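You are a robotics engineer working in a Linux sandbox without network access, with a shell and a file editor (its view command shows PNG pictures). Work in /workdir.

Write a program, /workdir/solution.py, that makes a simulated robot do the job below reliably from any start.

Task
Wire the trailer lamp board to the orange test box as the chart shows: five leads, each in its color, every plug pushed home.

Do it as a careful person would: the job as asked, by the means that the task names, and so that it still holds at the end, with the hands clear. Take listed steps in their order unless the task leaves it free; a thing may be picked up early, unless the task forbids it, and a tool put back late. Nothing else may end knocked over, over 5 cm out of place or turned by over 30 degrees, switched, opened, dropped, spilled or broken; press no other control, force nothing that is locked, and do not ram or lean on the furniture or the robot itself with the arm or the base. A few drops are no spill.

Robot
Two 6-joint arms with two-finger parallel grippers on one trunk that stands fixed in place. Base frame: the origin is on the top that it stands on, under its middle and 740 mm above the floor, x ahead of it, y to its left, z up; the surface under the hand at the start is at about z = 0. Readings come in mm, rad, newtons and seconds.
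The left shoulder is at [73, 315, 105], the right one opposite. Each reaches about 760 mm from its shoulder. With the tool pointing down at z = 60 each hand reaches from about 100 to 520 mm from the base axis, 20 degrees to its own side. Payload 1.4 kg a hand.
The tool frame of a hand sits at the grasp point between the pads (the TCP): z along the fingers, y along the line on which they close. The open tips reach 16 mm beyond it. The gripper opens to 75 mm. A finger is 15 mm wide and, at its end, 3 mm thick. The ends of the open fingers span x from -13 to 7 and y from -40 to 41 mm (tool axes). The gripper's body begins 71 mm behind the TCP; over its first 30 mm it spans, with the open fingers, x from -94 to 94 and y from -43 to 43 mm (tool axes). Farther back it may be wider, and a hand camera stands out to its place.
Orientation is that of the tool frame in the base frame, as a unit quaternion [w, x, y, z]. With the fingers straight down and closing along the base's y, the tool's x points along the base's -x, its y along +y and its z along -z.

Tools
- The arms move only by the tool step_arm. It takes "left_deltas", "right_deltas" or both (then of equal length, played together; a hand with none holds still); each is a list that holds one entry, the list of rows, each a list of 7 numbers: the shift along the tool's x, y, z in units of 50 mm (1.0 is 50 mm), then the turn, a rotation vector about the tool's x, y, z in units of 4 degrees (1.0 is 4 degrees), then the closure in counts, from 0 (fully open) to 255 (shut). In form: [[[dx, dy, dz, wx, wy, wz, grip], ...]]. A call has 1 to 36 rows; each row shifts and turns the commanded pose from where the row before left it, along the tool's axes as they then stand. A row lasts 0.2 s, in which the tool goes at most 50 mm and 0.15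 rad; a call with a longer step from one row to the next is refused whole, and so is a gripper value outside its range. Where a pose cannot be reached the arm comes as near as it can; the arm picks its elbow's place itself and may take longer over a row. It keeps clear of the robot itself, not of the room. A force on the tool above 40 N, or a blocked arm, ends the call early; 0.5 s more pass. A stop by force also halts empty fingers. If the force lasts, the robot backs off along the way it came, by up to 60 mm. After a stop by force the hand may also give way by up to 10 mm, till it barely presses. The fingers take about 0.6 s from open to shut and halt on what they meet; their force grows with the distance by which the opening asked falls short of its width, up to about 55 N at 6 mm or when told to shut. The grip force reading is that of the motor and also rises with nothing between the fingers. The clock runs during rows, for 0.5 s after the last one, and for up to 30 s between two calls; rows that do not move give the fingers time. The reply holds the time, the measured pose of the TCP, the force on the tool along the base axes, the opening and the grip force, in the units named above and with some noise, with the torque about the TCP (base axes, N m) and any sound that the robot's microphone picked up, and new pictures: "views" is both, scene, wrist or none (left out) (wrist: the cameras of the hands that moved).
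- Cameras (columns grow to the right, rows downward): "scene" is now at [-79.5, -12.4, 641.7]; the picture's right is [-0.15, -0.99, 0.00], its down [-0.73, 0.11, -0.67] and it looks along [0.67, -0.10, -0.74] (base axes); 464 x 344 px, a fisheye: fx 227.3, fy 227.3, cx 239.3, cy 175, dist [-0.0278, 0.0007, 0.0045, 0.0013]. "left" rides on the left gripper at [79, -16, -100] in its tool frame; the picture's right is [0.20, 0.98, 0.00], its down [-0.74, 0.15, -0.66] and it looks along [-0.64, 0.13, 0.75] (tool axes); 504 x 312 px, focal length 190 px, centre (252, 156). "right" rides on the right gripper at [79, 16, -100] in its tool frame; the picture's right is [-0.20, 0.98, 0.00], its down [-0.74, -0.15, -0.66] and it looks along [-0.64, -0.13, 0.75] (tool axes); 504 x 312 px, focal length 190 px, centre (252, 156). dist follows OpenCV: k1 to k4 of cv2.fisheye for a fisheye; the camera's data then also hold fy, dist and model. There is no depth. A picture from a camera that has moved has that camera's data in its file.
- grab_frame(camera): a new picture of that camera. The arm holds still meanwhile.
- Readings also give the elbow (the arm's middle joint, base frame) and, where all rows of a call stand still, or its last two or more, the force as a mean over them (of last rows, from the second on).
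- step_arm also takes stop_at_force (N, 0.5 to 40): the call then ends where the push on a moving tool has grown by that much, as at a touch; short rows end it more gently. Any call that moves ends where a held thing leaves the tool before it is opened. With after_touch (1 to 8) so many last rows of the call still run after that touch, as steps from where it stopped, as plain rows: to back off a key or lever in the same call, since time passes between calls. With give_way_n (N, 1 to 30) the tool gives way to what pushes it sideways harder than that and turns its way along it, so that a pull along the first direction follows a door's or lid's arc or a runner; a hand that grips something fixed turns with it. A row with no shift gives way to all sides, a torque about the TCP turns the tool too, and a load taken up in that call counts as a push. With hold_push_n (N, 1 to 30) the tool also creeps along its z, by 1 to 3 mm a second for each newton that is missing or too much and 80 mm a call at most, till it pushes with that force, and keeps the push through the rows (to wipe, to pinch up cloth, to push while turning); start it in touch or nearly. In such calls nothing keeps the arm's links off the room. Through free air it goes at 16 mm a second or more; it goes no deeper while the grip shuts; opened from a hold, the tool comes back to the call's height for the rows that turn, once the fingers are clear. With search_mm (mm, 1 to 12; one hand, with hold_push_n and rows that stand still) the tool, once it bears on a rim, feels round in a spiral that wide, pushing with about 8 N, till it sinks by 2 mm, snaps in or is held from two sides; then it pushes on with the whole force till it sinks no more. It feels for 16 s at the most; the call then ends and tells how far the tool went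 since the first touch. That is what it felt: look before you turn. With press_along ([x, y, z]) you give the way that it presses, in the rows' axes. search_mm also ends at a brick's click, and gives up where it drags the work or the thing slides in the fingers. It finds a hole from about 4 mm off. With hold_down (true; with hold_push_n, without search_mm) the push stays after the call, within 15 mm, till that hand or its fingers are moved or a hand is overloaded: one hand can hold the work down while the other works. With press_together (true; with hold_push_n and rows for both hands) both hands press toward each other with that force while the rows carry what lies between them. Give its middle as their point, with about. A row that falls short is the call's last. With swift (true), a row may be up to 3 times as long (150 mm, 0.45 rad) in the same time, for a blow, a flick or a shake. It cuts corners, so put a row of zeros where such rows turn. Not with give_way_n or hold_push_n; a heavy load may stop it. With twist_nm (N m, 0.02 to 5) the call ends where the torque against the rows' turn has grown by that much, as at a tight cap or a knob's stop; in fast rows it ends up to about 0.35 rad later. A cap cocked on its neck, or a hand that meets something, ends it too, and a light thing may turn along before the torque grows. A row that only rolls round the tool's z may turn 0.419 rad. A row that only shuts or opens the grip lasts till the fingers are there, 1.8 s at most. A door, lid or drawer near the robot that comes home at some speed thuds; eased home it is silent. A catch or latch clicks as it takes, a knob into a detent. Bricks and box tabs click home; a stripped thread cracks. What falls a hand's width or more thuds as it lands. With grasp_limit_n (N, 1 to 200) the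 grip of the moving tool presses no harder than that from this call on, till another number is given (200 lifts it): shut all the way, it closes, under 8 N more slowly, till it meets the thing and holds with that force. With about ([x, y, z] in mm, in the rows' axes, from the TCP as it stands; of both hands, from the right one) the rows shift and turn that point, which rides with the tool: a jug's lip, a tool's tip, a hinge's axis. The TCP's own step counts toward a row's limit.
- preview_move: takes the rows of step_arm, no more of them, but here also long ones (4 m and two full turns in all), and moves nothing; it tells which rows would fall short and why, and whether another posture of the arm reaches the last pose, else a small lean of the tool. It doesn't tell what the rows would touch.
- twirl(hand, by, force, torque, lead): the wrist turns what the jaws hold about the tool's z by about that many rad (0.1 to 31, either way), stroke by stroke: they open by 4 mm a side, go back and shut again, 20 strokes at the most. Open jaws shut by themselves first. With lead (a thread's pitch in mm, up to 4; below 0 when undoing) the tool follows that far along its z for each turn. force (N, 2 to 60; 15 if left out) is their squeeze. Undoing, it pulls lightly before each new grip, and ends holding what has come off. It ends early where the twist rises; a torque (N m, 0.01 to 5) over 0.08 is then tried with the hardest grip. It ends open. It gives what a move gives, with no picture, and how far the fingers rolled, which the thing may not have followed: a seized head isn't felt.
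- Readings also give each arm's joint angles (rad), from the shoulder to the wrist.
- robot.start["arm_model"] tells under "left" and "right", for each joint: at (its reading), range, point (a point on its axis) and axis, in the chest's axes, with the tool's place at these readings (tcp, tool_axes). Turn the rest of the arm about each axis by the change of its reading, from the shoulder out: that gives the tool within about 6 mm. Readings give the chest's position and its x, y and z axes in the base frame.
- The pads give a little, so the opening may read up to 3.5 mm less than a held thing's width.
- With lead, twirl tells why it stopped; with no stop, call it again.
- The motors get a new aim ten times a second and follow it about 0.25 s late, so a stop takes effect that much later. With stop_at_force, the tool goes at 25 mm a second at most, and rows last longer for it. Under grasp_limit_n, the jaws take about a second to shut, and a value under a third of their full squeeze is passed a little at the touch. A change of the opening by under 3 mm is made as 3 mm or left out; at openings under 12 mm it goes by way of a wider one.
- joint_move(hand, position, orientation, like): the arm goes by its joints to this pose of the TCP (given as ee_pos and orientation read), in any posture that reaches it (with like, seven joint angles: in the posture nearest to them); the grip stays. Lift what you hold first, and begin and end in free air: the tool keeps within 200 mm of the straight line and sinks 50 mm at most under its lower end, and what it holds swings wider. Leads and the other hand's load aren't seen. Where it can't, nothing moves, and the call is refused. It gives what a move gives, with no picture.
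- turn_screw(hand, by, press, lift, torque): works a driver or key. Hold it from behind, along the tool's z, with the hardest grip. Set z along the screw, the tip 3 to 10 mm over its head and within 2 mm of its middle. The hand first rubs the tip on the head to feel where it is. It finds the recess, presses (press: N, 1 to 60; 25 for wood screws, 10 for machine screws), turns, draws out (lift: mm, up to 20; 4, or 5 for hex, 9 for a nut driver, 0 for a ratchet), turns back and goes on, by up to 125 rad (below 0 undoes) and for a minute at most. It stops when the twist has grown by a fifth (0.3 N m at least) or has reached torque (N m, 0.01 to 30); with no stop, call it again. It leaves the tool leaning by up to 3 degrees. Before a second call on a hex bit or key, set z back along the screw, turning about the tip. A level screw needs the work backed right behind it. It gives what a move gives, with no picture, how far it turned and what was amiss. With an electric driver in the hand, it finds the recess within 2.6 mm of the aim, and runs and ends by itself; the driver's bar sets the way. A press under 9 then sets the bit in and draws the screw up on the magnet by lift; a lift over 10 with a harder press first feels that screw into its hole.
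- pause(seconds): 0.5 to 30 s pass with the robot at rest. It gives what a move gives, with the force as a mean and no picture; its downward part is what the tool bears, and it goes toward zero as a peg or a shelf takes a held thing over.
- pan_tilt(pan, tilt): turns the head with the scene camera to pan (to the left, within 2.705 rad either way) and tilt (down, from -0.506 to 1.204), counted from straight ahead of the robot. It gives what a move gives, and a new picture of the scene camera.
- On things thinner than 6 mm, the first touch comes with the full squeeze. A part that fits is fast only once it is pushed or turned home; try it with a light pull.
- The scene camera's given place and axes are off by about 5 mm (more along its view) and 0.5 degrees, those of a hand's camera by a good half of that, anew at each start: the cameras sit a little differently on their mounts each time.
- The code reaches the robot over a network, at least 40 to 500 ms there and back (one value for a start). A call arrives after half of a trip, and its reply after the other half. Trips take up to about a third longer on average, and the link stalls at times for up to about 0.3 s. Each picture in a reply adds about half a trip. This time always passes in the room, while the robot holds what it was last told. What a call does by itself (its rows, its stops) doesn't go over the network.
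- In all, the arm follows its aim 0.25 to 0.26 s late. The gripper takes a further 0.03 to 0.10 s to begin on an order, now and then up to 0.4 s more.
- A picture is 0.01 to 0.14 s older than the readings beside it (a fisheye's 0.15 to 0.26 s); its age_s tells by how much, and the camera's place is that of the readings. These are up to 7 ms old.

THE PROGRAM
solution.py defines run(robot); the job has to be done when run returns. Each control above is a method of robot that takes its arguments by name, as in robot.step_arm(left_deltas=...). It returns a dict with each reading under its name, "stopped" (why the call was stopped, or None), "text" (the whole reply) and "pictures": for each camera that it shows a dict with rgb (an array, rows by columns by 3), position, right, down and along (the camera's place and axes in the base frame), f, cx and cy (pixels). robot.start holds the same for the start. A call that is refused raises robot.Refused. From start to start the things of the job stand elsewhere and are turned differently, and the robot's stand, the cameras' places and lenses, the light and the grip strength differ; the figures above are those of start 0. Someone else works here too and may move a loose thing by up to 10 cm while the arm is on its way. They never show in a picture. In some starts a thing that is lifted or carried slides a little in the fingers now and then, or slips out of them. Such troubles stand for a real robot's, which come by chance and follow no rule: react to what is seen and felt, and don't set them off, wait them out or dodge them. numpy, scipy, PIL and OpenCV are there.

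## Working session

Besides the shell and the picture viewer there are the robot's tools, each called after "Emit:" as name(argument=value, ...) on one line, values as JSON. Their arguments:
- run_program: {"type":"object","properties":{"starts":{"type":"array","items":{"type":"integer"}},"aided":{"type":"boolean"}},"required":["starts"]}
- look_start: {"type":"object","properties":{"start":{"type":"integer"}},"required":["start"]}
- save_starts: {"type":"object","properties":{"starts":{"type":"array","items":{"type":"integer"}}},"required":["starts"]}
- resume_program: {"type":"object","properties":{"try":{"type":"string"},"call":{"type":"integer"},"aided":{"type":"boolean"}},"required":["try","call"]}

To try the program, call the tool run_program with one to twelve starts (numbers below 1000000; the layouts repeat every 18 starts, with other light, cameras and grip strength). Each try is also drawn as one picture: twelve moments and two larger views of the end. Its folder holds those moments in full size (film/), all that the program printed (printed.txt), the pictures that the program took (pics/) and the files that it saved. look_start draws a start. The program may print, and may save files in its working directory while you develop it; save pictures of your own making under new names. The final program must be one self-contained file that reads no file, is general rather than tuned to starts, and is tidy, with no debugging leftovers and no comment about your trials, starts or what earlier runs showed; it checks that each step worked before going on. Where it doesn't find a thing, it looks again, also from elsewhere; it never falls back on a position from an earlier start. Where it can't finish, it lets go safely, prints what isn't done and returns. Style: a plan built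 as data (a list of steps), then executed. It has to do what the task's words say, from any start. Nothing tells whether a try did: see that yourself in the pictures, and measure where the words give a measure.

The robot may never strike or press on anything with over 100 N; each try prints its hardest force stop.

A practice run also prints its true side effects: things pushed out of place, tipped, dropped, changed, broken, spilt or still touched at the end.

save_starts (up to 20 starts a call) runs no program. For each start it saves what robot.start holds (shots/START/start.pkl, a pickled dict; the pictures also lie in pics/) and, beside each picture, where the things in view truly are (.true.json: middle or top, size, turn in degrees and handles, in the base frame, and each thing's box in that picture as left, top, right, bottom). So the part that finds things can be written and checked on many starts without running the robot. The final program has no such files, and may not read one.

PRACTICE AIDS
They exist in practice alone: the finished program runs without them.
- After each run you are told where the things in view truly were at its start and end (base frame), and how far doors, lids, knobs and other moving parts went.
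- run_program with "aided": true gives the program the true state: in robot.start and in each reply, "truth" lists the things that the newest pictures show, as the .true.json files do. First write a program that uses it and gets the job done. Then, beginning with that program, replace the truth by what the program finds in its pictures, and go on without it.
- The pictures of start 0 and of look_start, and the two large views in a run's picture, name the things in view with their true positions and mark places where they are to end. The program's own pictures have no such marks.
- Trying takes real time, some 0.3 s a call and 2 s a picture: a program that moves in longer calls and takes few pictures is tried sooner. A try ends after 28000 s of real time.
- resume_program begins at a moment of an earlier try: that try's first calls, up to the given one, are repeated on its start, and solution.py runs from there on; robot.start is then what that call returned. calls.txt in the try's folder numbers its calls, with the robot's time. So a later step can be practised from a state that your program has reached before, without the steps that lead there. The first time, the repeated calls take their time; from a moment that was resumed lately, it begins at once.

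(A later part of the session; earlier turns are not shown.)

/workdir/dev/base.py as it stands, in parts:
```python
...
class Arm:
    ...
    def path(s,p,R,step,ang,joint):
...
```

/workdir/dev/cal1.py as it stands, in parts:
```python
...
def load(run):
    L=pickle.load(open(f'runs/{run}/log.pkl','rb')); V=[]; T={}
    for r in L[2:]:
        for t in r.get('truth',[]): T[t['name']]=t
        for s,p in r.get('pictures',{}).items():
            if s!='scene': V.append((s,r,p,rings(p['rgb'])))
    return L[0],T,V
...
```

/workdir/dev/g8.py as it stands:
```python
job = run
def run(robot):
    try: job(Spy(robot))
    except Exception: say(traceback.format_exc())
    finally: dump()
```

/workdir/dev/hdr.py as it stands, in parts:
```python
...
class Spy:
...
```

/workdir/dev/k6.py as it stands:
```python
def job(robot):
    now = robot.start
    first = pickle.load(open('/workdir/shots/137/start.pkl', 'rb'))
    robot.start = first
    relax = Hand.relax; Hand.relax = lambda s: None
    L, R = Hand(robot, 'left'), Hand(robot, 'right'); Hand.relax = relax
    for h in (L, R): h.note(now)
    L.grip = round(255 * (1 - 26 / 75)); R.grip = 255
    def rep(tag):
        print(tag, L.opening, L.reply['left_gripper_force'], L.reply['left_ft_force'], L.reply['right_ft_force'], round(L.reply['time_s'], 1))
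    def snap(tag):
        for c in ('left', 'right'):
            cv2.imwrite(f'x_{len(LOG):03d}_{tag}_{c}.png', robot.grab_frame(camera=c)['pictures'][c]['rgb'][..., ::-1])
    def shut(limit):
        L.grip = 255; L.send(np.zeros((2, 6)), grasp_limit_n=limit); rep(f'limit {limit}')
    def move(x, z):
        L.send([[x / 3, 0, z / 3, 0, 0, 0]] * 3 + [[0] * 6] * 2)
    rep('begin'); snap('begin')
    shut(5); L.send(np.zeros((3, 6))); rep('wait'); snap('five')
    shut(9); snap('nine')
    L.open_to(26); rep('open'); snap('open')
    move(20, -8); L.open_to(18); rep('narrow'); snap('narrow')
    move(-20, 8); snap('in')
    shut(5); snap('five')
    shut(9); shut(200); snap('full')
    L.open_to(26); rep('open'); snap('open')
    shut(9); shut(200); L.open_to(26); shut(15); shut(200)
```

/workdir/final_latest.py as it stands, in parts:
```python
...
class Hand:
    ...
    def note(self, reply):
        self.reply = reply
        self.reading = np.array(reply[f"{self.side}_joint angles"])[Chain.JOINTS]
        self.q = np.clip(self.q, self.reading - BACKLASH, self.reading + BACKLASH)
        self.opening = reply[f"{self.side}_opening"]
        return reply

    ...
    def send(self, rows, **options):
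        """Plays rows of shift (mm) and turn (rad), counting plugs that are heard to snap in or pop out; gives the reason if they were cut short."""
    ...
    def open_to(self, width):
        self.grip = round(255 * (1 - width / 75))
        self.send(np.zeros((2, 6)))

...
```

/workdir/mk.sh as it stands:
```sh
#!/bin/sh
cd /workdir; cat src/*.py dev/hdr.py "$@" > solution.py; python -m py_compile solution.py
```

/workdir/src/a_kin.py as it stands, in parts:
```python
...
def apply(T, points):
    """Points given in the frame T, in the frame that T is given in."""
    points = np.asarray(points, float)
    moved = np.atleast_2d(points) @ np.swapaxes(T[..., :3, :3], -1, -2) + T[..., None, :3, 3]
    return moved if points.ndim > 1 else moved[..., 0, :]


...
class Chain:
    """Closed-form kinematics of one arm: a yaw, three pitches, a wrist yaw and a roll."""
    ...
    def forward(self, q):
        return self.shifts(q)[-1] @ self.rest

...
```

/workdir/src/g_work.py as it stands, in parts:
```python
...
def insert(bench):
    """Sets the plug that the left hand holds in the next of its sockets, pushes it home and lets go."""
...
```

Emit:
resume_program(try="046_start137", call=678)

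```text
start 137: the program crashed; ended at 1761 s after 0 calls; force stops 0; side effects: tw yellow b is still touched; tw yellow lead is still touched; picture: runs/048_start137/film.png
truly, at the start (base frame, mm): white test lead middle [463.0, 633.0, 2.0]; white bullet plug middle [337.0, 656.0, 7.0], turned 87.0 degrees; white bullet plug middle [336.0, 624.0, 6.0], turned 87.0 degrees; brown test lead middle [412.0, -237.0, 2.0]; brown bullet plug middle [299.0, -296.0, 7.0], turned 111.0 degrees; yellow test lead middle [405.0, 475.0, 2.0]; yellow bullet plug middle [293.0, 447.0, 7.0], turned 87.0 degrees; yellow bullet plug middle [291.0, 415.0, 7.0], turned 87.0 degrees; green test lead middle [376.0, -441.0, 2.0]; blue test lead middle [514.0, 431.0, 2.0]; blue bullet plug middle [386.0, 442.0, 7.0], turned 92.0 degrees; blue bullet plug middle [388.0, 410.0, 7.0], turned 92.0 degrees; trailer lamp board middle [413.0, 98.0, 46.0], turned -90.0 degrees; five way test box middle [270.0, 90.0, 24.0], turned -90.0 degrees; wiring chart middle [594.0, 103.0, 133.0], turned -91.0 degrees
truly, at the end (base frame, mm): white test lead middle [463.0, 633.0, 2.0]; brown test lead middle [388.0, 91.0, 80.0]; brown bullet plug middle [282.0, 140.0, 60.0], turned -104.0 degrees; brown bullet plug middle [395.0, 28.0, 51.0], turned 74.0 degrees; yellow test lead middle [275.0, -14.0, 106.0]; yellow bullet plug middle [282.0, 90.0, 60.0], turned -162.0 degrees; yellow bullet plug middle [218.0, -78.0, 180.0], turned 64.0 degrees; green test lead middle [369.0, -27.0, 69.0]; green bullet plug middle [282.0, 40.0, 60.0], turned 83.0 degrees; green bullet plug middle [394.0, -52.0, 51.0], turned 108.0 degrees; blue test lead middle [522.0, 435.0, 2.0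]; blue bullet plug middle [412.0, 512.0, 7.0], turned 65.0 degrees; blue bullet plug middle [388.0, 410.0, 7.0], turned 92.0 degrees; five way test box middle [270.0, 90.0, 24.0], turned -90.0 degrees; trailer lamp board middle [413.0, 98.0, 46.0], turned -90.0 degrees; wiring chart middle [594.0, 103.0, 133.0], turned -91.0 degrees
Traceback (most recent call last):
  File "solution.py", line 1780, in run
    bench = Bench(robot)
  File "solution.py", line 640, in __init__
    self.left, self.right = self.hands = Hand(robot, "left"), Hand(robot, "right")
                                         ~~~~^^^^^^^^^^^^^^^
  File "solution.py", line 412, in __init__
    data = robot.start["pictures"][side]
           ~~~~~~~~~~~~~~~~~~~~~~~^^^^^^
KeyError: 'left'
```

```bash
cd /workdir; cat >> dev/k6.py <<'E'
def run(robot):
    try: job(Spy(robot))
    except Exception: print(traceback.format_exc())
E
./mk.sh dev/k6.py
```

```text
(no output)
```

Emit:
resume_program(try="046_start137", call=678)

```text
start 137: the program ran to its end; ended at 1785 s after 34 calls; force stops 0; side effects: tw yellow b is still touched; tw yellow lead is still touched; picture: runs/049_start137/film.png
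truly, at the start (base frame, mm): white test lead middle [463.0, 633.0, 2.0]; white bullet plug middle [337.0, 656.0, 7.0], turned 87.0 degrees; white bullet plug middle [336.0, 624.0, 6.0], turned 87.0 degrees; brown test lead middle [412.0, -237.0, 2.0]; brown bullet plug middle [299.0, -296.0, 7.0], turned 111.0 degrees; yellow test lead middle [405.0, 475.0, 2.0]; yellow bullet plug middle [293.0, 447.0, 7.0], turned 87.0 degrees; yellow bullet plug middle [291.0, 415.0, 7.0], turned 87.0 degrees; green test lead middle [376.0, -441.0, 2.0]; blue test lead middle [514.0, 431.0, 2.0]; blue bullet plug middle [386.0, 442.0, 7.0], turned 92.0 degrees; blue bullet plug middle [388.0, 410.0, 7.0], turned 92.0 degrees; trailer lamp board middle [413.0, 98.0, 46.0], turned -90.0 degrees; five way test box middle [270.0, 90.0, 24.0], turned -90.0 degrees; wiring chart middle [594.0, 103.0, 133.0], turned -91.0 degrees
truly, at the end (base frame, mm): white test lead middle [463.0, 633.0, 2.0]; brown test lead middle [388.0, 91.0, 80.0]; brown bullet plug middle [282.0, 140.0, 60.0], turned -104.0 degrees; brown bullet plug middle [395.0, 28.0, 51.0], turned 74.0 degrees; yellow test lead middle [276.0, -14.0, 109.0]; yellow bullet plug middle [282.0, 90.0, 60.0], turned -163.0 degrees; yellow bullet plug middle [216.0, -78.0, 180.0], turned 64.0 degrees; green test lead middle [369.0, -27.0, 69.0]; green bullet plug middle [282.0, 40.0, 60.0], turned 83.0 degrees; green bullet plug middle [394.0, -52.0, 51.0], turned 108.0 degrees; blue test lead middle [522.0, 435.0, 2.0]; blue bullet plug middle [412.0, 512.0, 7.0], turned 65.0 degrees; blue bullet plug middle [388.0, 410.0, 7.0], turned 92.0 degrees; five way test box middle [270.0, 90.0, 24.0], turned -90.0 degrees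; trailer lamp board middle [413.0, 98.0, 46.0], turned -90.0 degrees; wiring chart middle [594.0, 103.0, 133.0], turned -91.0 degrees
begin 27.6 0.1 [-0.1, 0.4, 2.3] [-0.4, 0.2, -0.1] 1760.9
limit 5 12.7 4.8 [0.5, 0.1, 1.7] [0.0, 0.5, 0.3] 1763.1
wait 12.7 5.6 [1.5, 0.9, 2.3] [0.1, 0.8, -0.2] 1764.3
limit 9 12.4 11.9 [0.8, 0.6, 2.9] [-0.3, -0.2, 0.8] 1765.9
open 26.4 0.1 [0.8, -0.1, 1.3] [-0.3, -0.1, 0.8] 1767.3
narrow 17.1 0.2 [-1.7, 4.1, -4.3] [0.9, -0.8, 0.8] 1770.2
limit 5 12.7 6.7 [1.5, 1.5, 1.9] [0.4, -0.6, -0.6] 1773.8
limit 9 12.7 6.7 [1.2, 1.2, 1.2] [-0.5, -0.7, 0.1] 1775.0
limit 200 11.8 58.6 [1.1, 1.2, 1.8] [-0.8, -1.1, 0.3] 1775.9
open 25.7 0.0 [1.1, 0.2, 1.5] [-0.6, 0.5, -0.2] 1777.3
limit 9 12.4 11.7 [1.5, -0.7, 3.1] [0.1, -1.7, -0.4] 1780.0
limit 200 11.8 58.4 [1.2, 0.2, 3.4] [-0.7, -0.8, 0.7] 1780.9
limit 15 12.1 19.0 [0.8, 0.7, 2.8] [0.2, -0.3, 0.5] 1784.0
limit 200 11.5 57.6 [1.2, 0.7, 2.5] [0.4, 0.1, -0.4] 1785.0
```

```bash
cd /workdir; python - <<'E'
import glob,cv2,numpy as np,os
fs=sorted(glob.glob('runs/049_start137/x_*left.png'))
rows=[]
for side in ('left','right'):
    ims=[]
    for f in fs:
        im=cv2.imread(f.replace('left.png',side+'.png'))[70:220,190:310]; im=cv2.resize(im,None,fx=1.8,fy=1.8,interpolation=cv2.INTER_CUBIC)
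        cv2.putText(im,os.path.basename(f)[2:-9],(3,14),0,0.5,(255,0,255),1); ims.append(im)
    rows.append(np.hstack(ims))
cv2.imwrite('s1.png',np.vstack(rows))
E
```

```text
[ WARN:0@0.080] global loadsave.cpp:275 findDecoder imread_('runs/049_start137/x_000_begin_right.png'): can't open/read file: check file path/integrity
Traceback (most recent call last):
  File "<stdin>", line 7, in <module>
TypeError: 'NoneType' object is not subscriptable
```

View /workdir/s1.png

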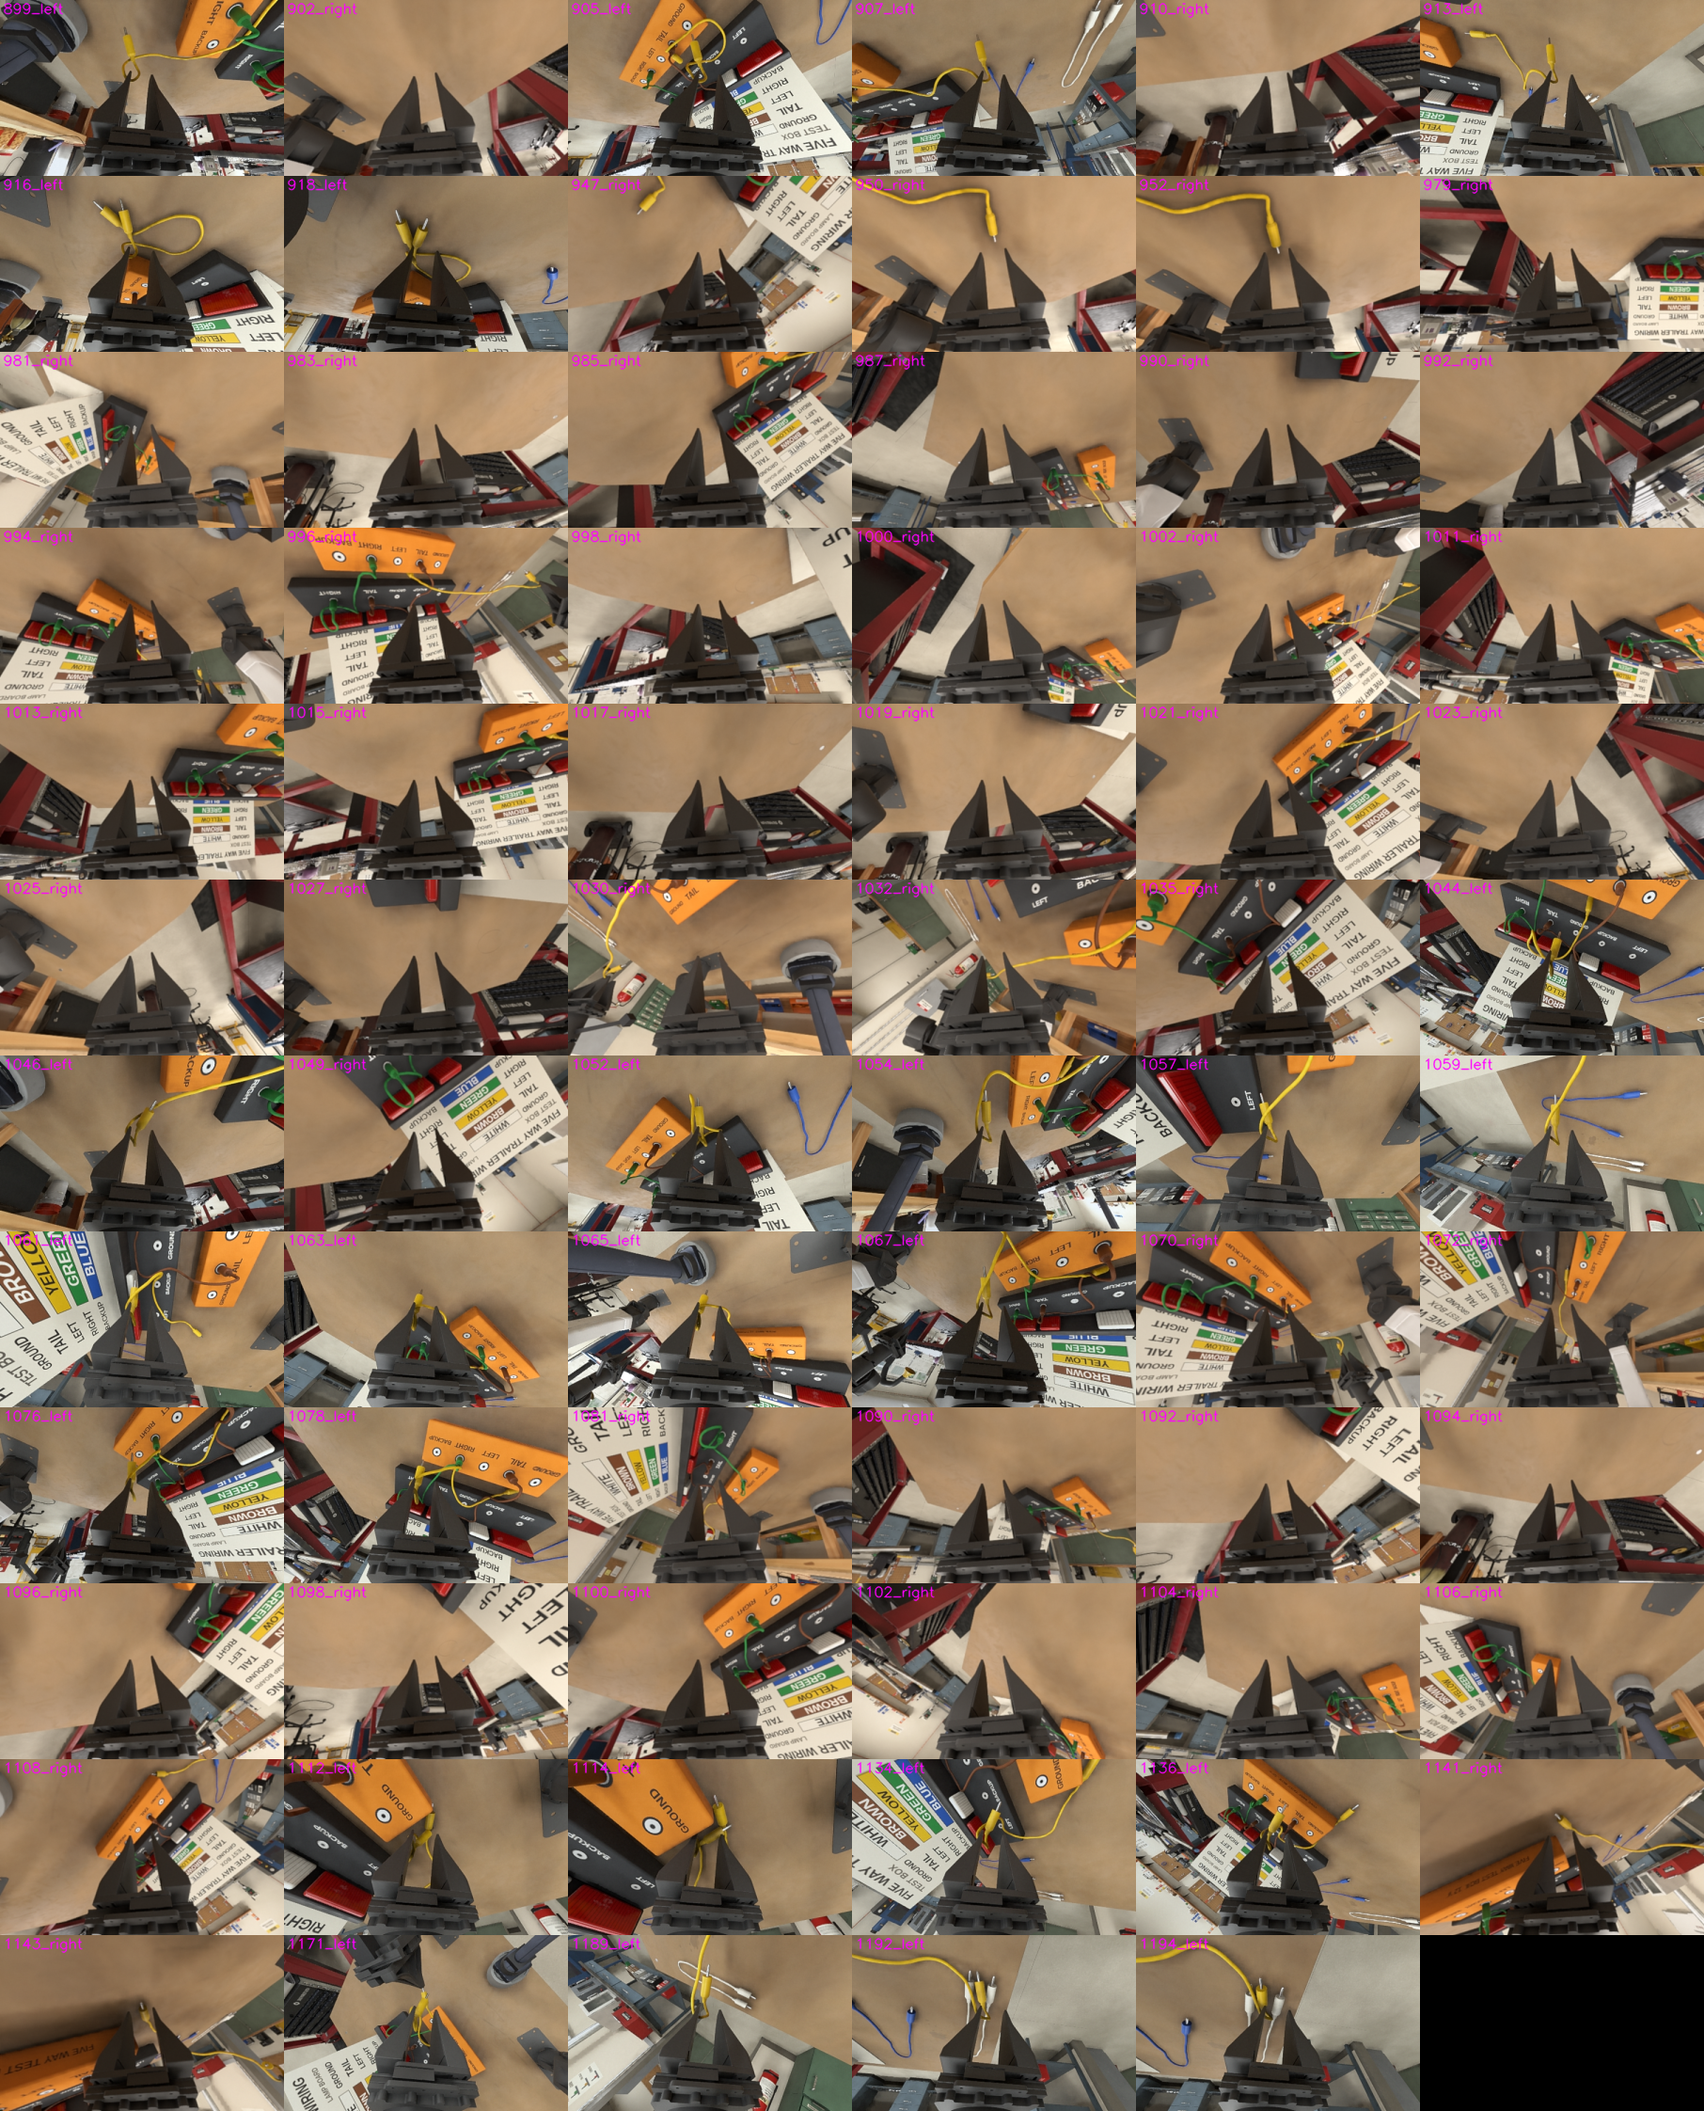

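```bash
cd /workdir; rm -f s1.png; cat > dev/xs.py <<'E'
import glob,cv2,numpy as np,os,sys
rows=[]
for side in ('left','right'):
    ims=[]
    for f in sorted(glob.glob(f'/workdir/runs/{sys.argv[1]}/x_*{side}.png')):
        im=cv2.imread(f)[70:220,190:310]; im=cv2.resize(im,None,fx=1.7,fy=1.7,interpolation=cv2.INTER_CUBIC)
        cv2.putText(im,os.path.basename(f)[2:].rsplit('_',1)[0],(3,14),0,0.5,(255,0,255),1); ims.append(im)
    if ims: rows.append(np.hstack(ims))
cv2.imwrite('/workdir/s1.png',np.vstack(rows))
E
python dev/xs.py 049_start137
```

```text
(no output)
```

View /workdir/s1.png

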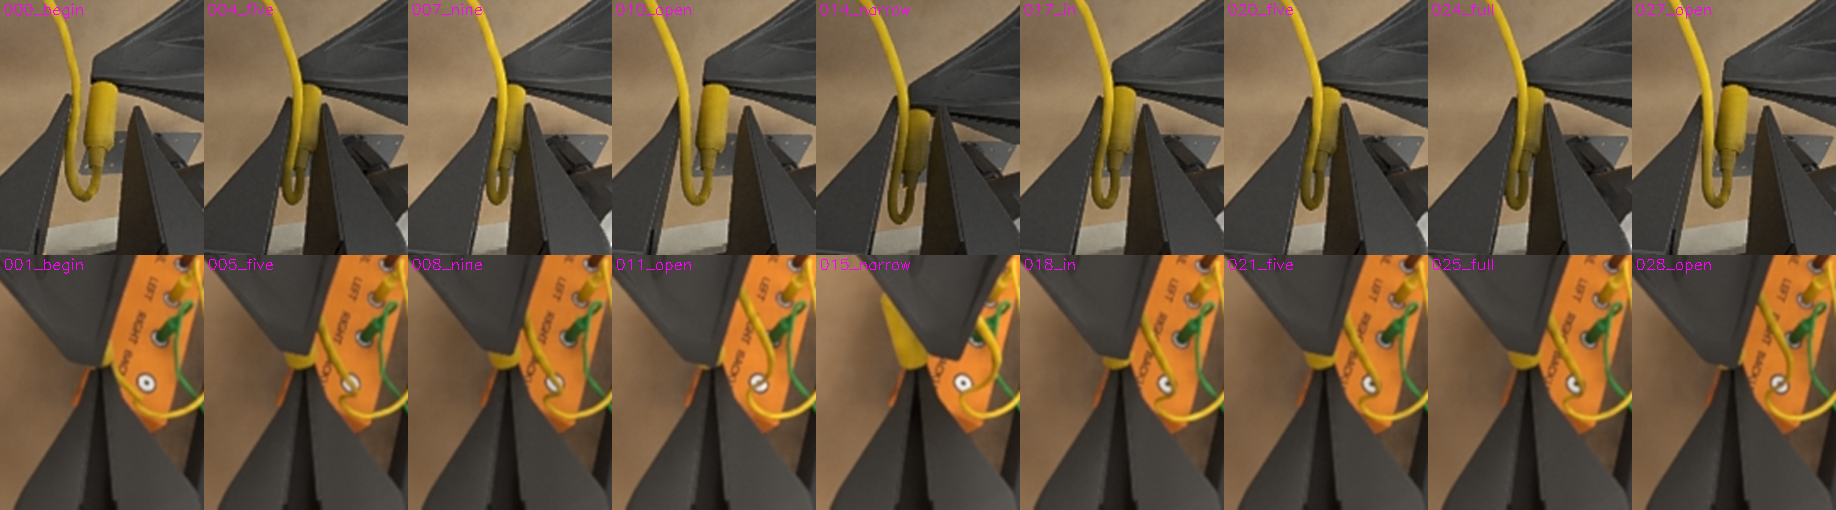

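```bash
cd /workdir; python - <<'E'
s=open('dev/k6.py').read()
a=s.index("    rep('begin')"); b=s.index("def run(robot)")
open('dev/k7.py','w').write(s[:a]+"""    L.open_to(0); rep('hard'); snap('hard')
    L.open_to(26); rep('open'); snap('open')
    move(0, -30); rep('back'); snap('back')
    move(0, -30); rep('back'); snap('back')
"""+s[b:])
E
./mk.sh dev/k7.py
```

```text
(no output)
```

Emit:
resume_program(try="046_start137", call=678)

```text
start 137: the program ran to its end; ended at 1767 s after 12 calls; force stops 0; side effects: tw yellow b is still touched; picture: runs/050_start137/film.png
truly, at the start (base frame, mm): white test lead middle [463.0, 633.0, 2.0]; white bullet plug middle [337.0, 656.0, 7.0], turned 87.0 degrees; white bullet plug middle [336.0, 624.0, 6.0], turned 87.0 degrees; brown test lead middle [412.0, -237.0, 2.0]; brown bullet plug middle [299.0, -296.0, 7.0], turned 111.0 degrees; yellow test lead middle [405.0, 475.0, 2.0]; yellow bullet plug middle [293.0, 447.0, 7.0], turned 87.0 degrees; yellow bullet plug middle [291.0, 415.0, 7.0], turned 87.0 degrees; green test lead middle [376.0, -441.0, 2.0]; blue test lead middle [514.0, 431.0, 2.0]; blue bullet plug middle [386.0, 442.0, 7.0], turned 92.0 degrees; blue bullet plug middle [388.0, 410.0, 7.0], turned 92.0 degrees; trailer lamp board middle [413.0, 98.0, 46.0], turned -90.0 degrees; five way test box middle [270.0, 90.0, 24.0], turned -90.0 degrees; wiring chart middle [594.0, 103.0, 133.0], turned -91.0 degrees
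truly, at the end (base frame, mm): white test lead middle [463.0, 633.0, 2.0]; brown test lead middle [388.0, 91.0, 80.0]; brown bullet plug middle [282.0, 140.0, 60.0], turned -104.0 degrees; brown bullet plug middle [395.0, 28.0, 51.0], turned 74.0 degrees; yellow test lead middle [276.0, -8.0, 108.0]; yellow bullet plug middle [282.0, 90.0, 60.0], turned -162.0 degrees; yellow bullet plug middle [217.0, -78.0, 180.0], turned 65.0 degrees; green test lead middle [369.0, -27.0, 69.0]; green bullet plug middle [282.0, 40.0, 60.0], turned 83.0 degrees; green bullet plug middle [394.0, -52.0, 51.0], turned 108.0 degrees; blue test lead middle [522.0, 435.0, 2.0]; blue bullet plug middle [412.0, 512.0, 7.0], turned 65.0 degrees; blue bullet plug middle [388.0, 410.0, 7.0], turned 92.0 degrees; five way test box middle [270.0, 90.0, 24.0], turned -90.0 degrees; trailer lamp board middle [413.0, 98.0, 46.0], turned -90.0 degrees; wiring chart middle [594.0, 103.0, 133.0], turned -91.0 degrees
hard 11.8 57.4 [1.5, 3.3, 2.5] [0.6, 0.2, -1.6] 1762.1
open 26.0 0.2 [1.5, 0.4, 2.0] [-0.8, 0.4, -0.2] 1763.5
back 26.0 0.0 [0.9, 0.0, -2.3] [-0.6, -0.7, 1.2] 1765.2
back 26.0 0.1 [1.0, -0.4, -2.1] [0.3, -0.1, 0.6] 1767.0
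```

```bash
cd /workdir; python dev/xs.py $(ls runs | tail -1)
```

```text
(no output)
```

View /workdir/s1.png

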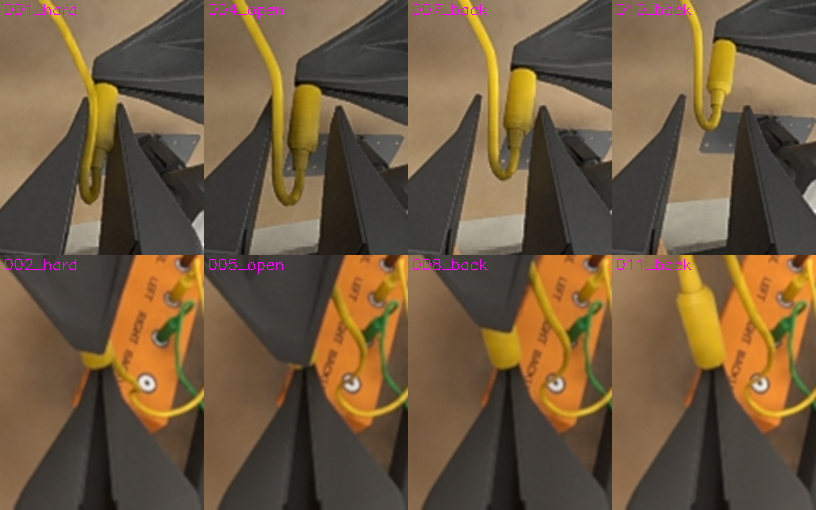

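```bash
cd /workdir; python - <<'E'
s=open('dev/k6.py').read()
a=s.index("    rep('begin')"); b=s.index("def run(robot)")
open('dev/k7.py','w').write(s[:a]+"""    L.open_to(0); rep('hard')
    R.open_to(14); L.note(R.reply); rep('giver open'); snap('gopen')
    for k in range(3):
        print(R.send([[0, 0, -5.6, 0, 0, 0]] * 2 + [[0] * 6])); L.note(R.reply); rep('gback'); snap('gback')
    L.open_to(26); rep('open'); snap('open')
    move(0, -30); rep('back'); snap('back')
"""+s[b:])
E
./mk.sh dev/k7.py
```

```text
(no output)
```

Emit:
resume_program(try="046_start137", call=678)

```text
start 137: the program ran to its end; ended at 1771 s after 19 calls; force stops 0; side effects: none; picture: runs/051_start137/film.png
truly, at the start (base frame, mm): white test lead middle [463.0, 633.0, 2.0]; white bullet plug middle [337.0, 656.0, 7.0], turned 87.0 degrees; white bullet plug middle [336.0, 624.0, 6.0], turned 87.0 degrees; brown test lead middle [412.0, -237.0, 2.0]; brown bullet plug middle [299.0, -296.0, 7.0], turned 111.0 degrees; yellow test lead middle [405.0, 475.0, 2.0]; yellow bullet plug middle [293.0, 447.0, 7.0], turned 87.0 degrees; yellow bullet plug middle [291.0, 415.0, 7.0], turned 87.0 degrees; green test lead middle [376.0, -441.0, 2.0]; blue test lead middle [514.0, 431.0, 2.0]; blue bullet plug middle [386.0, 442.0, 7.0], turned 92.0 degrees; blue bullet plug middle [388.0, 410.0, 7.0], turned 92.0 degrees; trailer lamp board middle [413.0, 98.0, 46.0], turned -90.0 degrees; five way test box middle [270.0, 90.0, 24.0], turned -90.0 degrees; wiring chart middle [594.0, 103.0, 133.0], turned -91.0 degrees
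truly, at the end (base frame, mm): white test lead middle [463.0, 633.0, 2.0]; brown test lead middle [388.0, 91.0, 80.0]; brown bullet plug middle [282.0, 140.0, 60.0], turned -104.0 degrees; brown bullet plug middle [395.0, 28.0, 51.0], turned 74.0 degrees; yellow test lead middle [290.0, -57.0, 53.0]; yellow bullet plug middle [282.0, 90.0, 60.0], turned -162.0 degrees; yellow bullet plug middle [271.0, -194.0, 7.0], turned 105.0 degrees; green test lead middle [370.0, -27.0, 69.0]; green bullet plug middle [282.0, 40.0, 60.0], turned 83.0 degrees; green bullet plug middle [394.0, -52.0, 51.0], turned 108.0 degrees; blue test lead middle [522.0, 435.0, 2.0]; blue bullet plug middle [412.0, 512.0, 7.0], turned 65.0 degrees; blue bullet plug middle [388.0, 410.0, 7.0], turned 92.0 degrees; five way test box middle [270.0, 90.0, 24.0], turned -90.0 degrees; trailer lamp board middle [413.0, 98.0, 46.0], turned -90.0 degrees; wiring chart middle [594.0, 103.0, 133.0], turned -91.0 degrees
hard 11.8 57.4 [1.9, 3.2, 1.3] [0.6, -0.1, -1.0] 1762.1
giver open 11.8 58.2 [-2.0, -5.6, 4.7] [-0.1, -0.1, 1.0] 1763.2
None
gback 11.8 58.0 [0.8, 1.7, 0.1] [-3.4, 2.5, -1.0] 1764.6
None
gback 11.8 58.4 [-0.2, 1.8, 0.6] [-2.7, 1.8, -0.6] 1766.0
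None
gback 11.8 57.5 [0.5, 1.8, 0.7] [-3.9, 2.0, -1.9] 1767.3
open 25.7 0.1 [-0.1, 1.1, 1.7] [-4.1, 1.8, -1.0] 1768.7
back 25.7 0.0 [-0.1, 0.7, -2.8] [-3.5, 1.7, -1.8] 1770.4
```

```bash
cd /workdir; sed -i 's/fx=1.7,fy=1.7/fx=2.4,fy=2.4/' dev/xs.py; python dev/xs.py $(ls runs | tail -1)
```

```text
(no output)
```

View /workdir/s1.png

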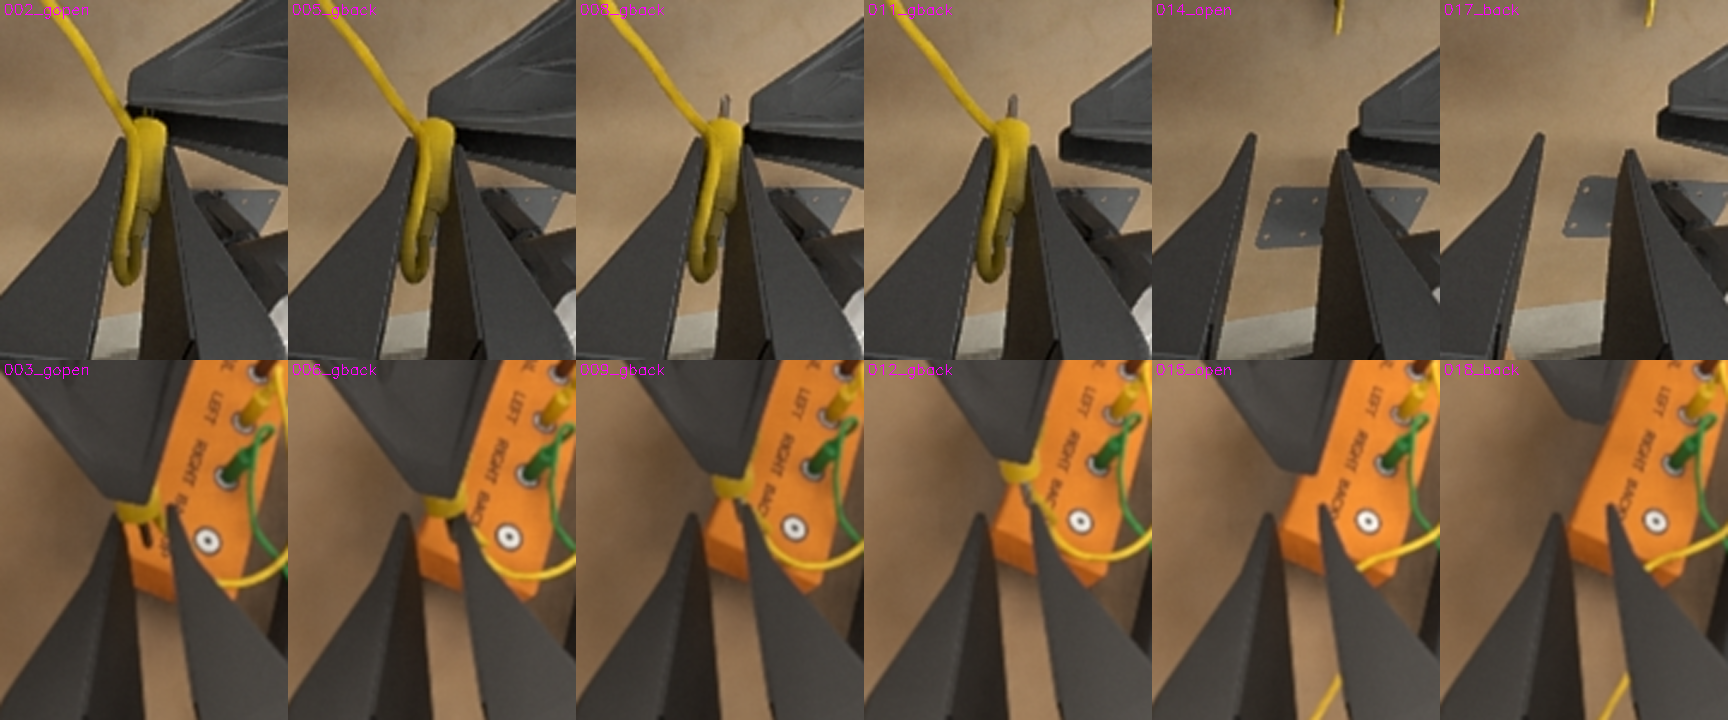

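```bash
cd /workdir; ./mk.sh dev/g8.py; cat > dev/tips.py <<'E'
import sys,glob,pickle,re,numpy as np
sys.path.insert(0,'/workdir'); import solution as S
out=[]
for d in sorted(glob.glob('/workdir/runs/043_*')+glob.glob('/workdir/runs/039_*')):
    L=pickle.load(open(d+'/log.pkl','rb')); c=pickle.load(open(d+'/cal.pkl','rb'))['hands'][0]
    ch=S.Chain(L['start'],'left'); row=[]
    for l in open(d+'/out.txt'):
        if 'pushed' in l:
            n=int(l[1:l.index(']')]); r=L['log'][n-1]
            T=c['foot']@ch.forward(np.array(r['left_joint angles'])[S.Chain.JOINTS]+c['offsets'])
            z=S.apply(T,[6.1,0,15.3]); h=48.5 if z[0]<320 else 39
            row.append((z[2]-h,'True' in l,float(l.split()[2])))
    out+=row; print(d[-12:],np.round([r[0] for r in row if r[1]]).astype(int),len(row))
a=np.array(out); print(np.percentile(a[a[:,1]==1,0],[0,2,10,50,90,100]),np.percentile(a[a[:,1]==0,0],[0,2,10,50,90,100])); print(np.unique(a[a[:,1]==1,2],return_counts=True))
E
python dev/tips.py
```

```text
039_start112 [7 7 2 0 4 1 2 3 6 0] 17
039_start113 [ 9  3  7  7  6 10  5  4  4  7] 15
039_start114 [ 5 -1  5  6  1  0  5  2  3  6] 16
039_start115 [ 2  1  6 -2  5  4  6  5  4  6] 16
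039_start116 [ 7  1  7 -3  3  7  5  6  4  4] 16
039_start117 [ 3 -1  3  5  6  3  3  3  8  3  8  9  3  9  6  4] 54
039_start118 [ 6  0  6  3  3  3  5 -1  4  6] 30
039_start119 [2 1 7 0 4 7 2 0 3 1] 18
039_start120 [8 2 8 3 7 3 8 3 1 0] 16
039_start121 [ 3  1 -1 -4  5 -1  7  1  3  2] 17
039_start124 [3 5 5 5 2 0 3 2 5 5] 15
039_start125 [4 1 1 1 0 1 2 1 4 7] 17
043_start122 [5 4 6 1 6 5 5 3 4 5] 17
043_start123 [6 2 8 2 7 0 2 1 3 5] 18
043_start126 [7 4 5 1 7 5 2 6 3 2] 15
043_start127 [ 6  8  5 -1  6 -2  5 -3  5  1] 16
043_start128 [1 1 5 4 6 1 8 1 3 0] 16
043_start129 [ 3 -3  6  1  4  6  6  5  4  0] 16
043_start130 [6 2 7 3 2 7 4 6 0 3] 15
043_start131 [7 3 7 9 6 6 3 7 6 0] 25
043_start132 [ 7 -3  3  1  4  3  3  2  4  2] 18
043_start133 [ 1 -2  6  3  6  1  0  1  2 -7] 22
043_start134 [ 8  1  7 -2  4  2  3  7  7  0] 19
043_start135 [ 6 -2  5  0  5  8  4  0  8  6] 20
[-6.8 -2.7  0.1  3.6  7.1 10. ] [-23.8 -16.5  -6.4   9.2  11.3  21.8]
(array([ 8., 14., 15., 20.]), array([ 96, 136,  10,   4]))
```

```bash
cd /workdir; sed -i "s/if 'pushed' in l:/if 'eased' in l:/; s/row.append((z\[2\]-h,'True' in l,float(l.split()\[2\])))/row.append((z[2]-h,True,0))/; s/,np.percentile(a\[a\[:,1\]==0,0\],\[0,2,10,50,90,100\])//" dev/tips.py; python dev/tips.py; grep -h -B8 -A3 'pushed 20' runs/043_*/out.txt | cut -c1-150 | head -60
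```

```text
039_start112 [ 8 10  7  9  7  6  7  8  5  5] 10
039_start113 [ 9  8  9  7  7 10  8  8  7  7] 10
039_start114 [6 6 6 7 4 6 6 8 5 8] 10
039_start115 [8 8 7 7 7 7 7 7 8 5] 10
039_start116 [8 9 7 5 7 8 5 7 7 6] 10
039_start117 [ 7  6  6  5  6  8  8  0  8  8  3  8 10  8 39  9  6  8] 18
039_start118 [6 6 6 8 6 8 7 6 7 6] 10
039_start119 [7 7 8 7 8 8 5 6 5 7] 10
039_start120 [9 8 8 9 7 7 7 7 5 5] 10
039_start121 [7 7 6 6 6 5 8 7 4 8] 10
039_start124 [ 7  7  6  7  8  6  7 10  6  7] 10
039_start125 [6 7 7 8 7 8 5 7 5 6] 10
043_start122 [6 6 7 7 7 8 7 7 7 6] 10
043_start123 [7 8 9 9 6 6 6 7 7 6] 10
043_start126 [7 6 6 8 8 9 4 8 6 7] 10
043_start127 [8 8 6 6 8 5 6 4 8 8] 10
043_start128 [5 7 6 6 7 7 8 6 6 6] 10
043_start129 [7 5 7 6 7 7 6 7 8 6] 10
043_start130 [7 8 8 7 6 7 8 6 7 4] 10
043_start131 [7 8 9 9 8 8 6 8 7 6] 10
043_start132 [9 6 7 8 6 8 6 7 8 3] 10
043_start133 [8 5 7 6 7 7 5 8 6 4] 10
043_start134 [8 7 7 7 8 7 6 8 8 5] 10
043_start135 [ 7  6  5  6  8 15  8  6  8  8] 10
[-0.1  4.   5.3  6.9  8.4 39.1]
(array([0.]), array([248]))
[805]    settle [4.4 2.6 1.4 1.3 1.6 1.8] 
[807]    sunk 7.3 aside [0. 0.] miss [5.1 0.7] 0.94 [1.7 1.5 5.9]
[808]    pushed 8 [0. 0.] False [ -0.   -0.  -14.8] [-1.   0.1 18.2]
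[809]    pushed 14 [0. 0.] False [ -2.    0.7 -17.7] [-4.4  0.5 20.9]
[810]    pushed 15 [0. 3.] False [ -2.6   0.4 -17.7] [-4.6  0.7 22.1]
[811]    pushed 15 [-0. -3.] False [ -3.1  -1.  -20.6] [-2.4  0.4 24.6]
[812]    pushed 15 [3. 0.] False [ -1.7   1.  -18.8] [-1.9  1.8 18.7]
[813]    pushed 15 [-3.  0.] False [ -3.   -1.5 -18.9] [-3.9  0.1 22.8]
[814]    pushed 20 [0. 0.] True [ -3.5   0.6 -23.5] [-1.3  2.5 32. ]
[816]    eased [  0.    0.1 -18. ]
[819]    truth []
[821] STEP None (None, None, 0) check_wiring 2180
--
[862]    settle [6.1 0.4] 
[864]    sunk 9.5 aside [0. 0.] miss [7.6 1.7] 0.64 [ 0.8 -0.1  6.6]
[865]    pushed 8 [0. 0.] False [ -0.9  -0.  -12.9] [-1.1 -0.1 14. ]
[866]    pushed 14 [0. 0.] False [ -3.1  -0.4 -20. ] [-4.9  3.1 23.1]
[867]    pushed 15 [0. 3.] False [ -4.2   0.4 -21.2] [-5.4  3.3 23.1]
[868]    pushed 15 [-0. -3.] False [ -3.1  -0.6 -20. ] [-3.2  2.4 24.6]
[869]    pushed 15 [3. 0.] False [ -3.6   0.1 -20.8] [-5.1  3.2 24.8]
[870]    pushed 15 [-3.  0.] False [ -3.6  -0.5 -19.2] [-2.5  0.5 23.9]
[871]    pushed 20 [0. 0.] True [ -7.1   1.  -26.7] [-6.3  3.4 29.3]
[873]    eased [  0.    0.5 -15.8]
[876]    truth []
[878] STEP None (None, None, 0) check_wiring 2568
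```

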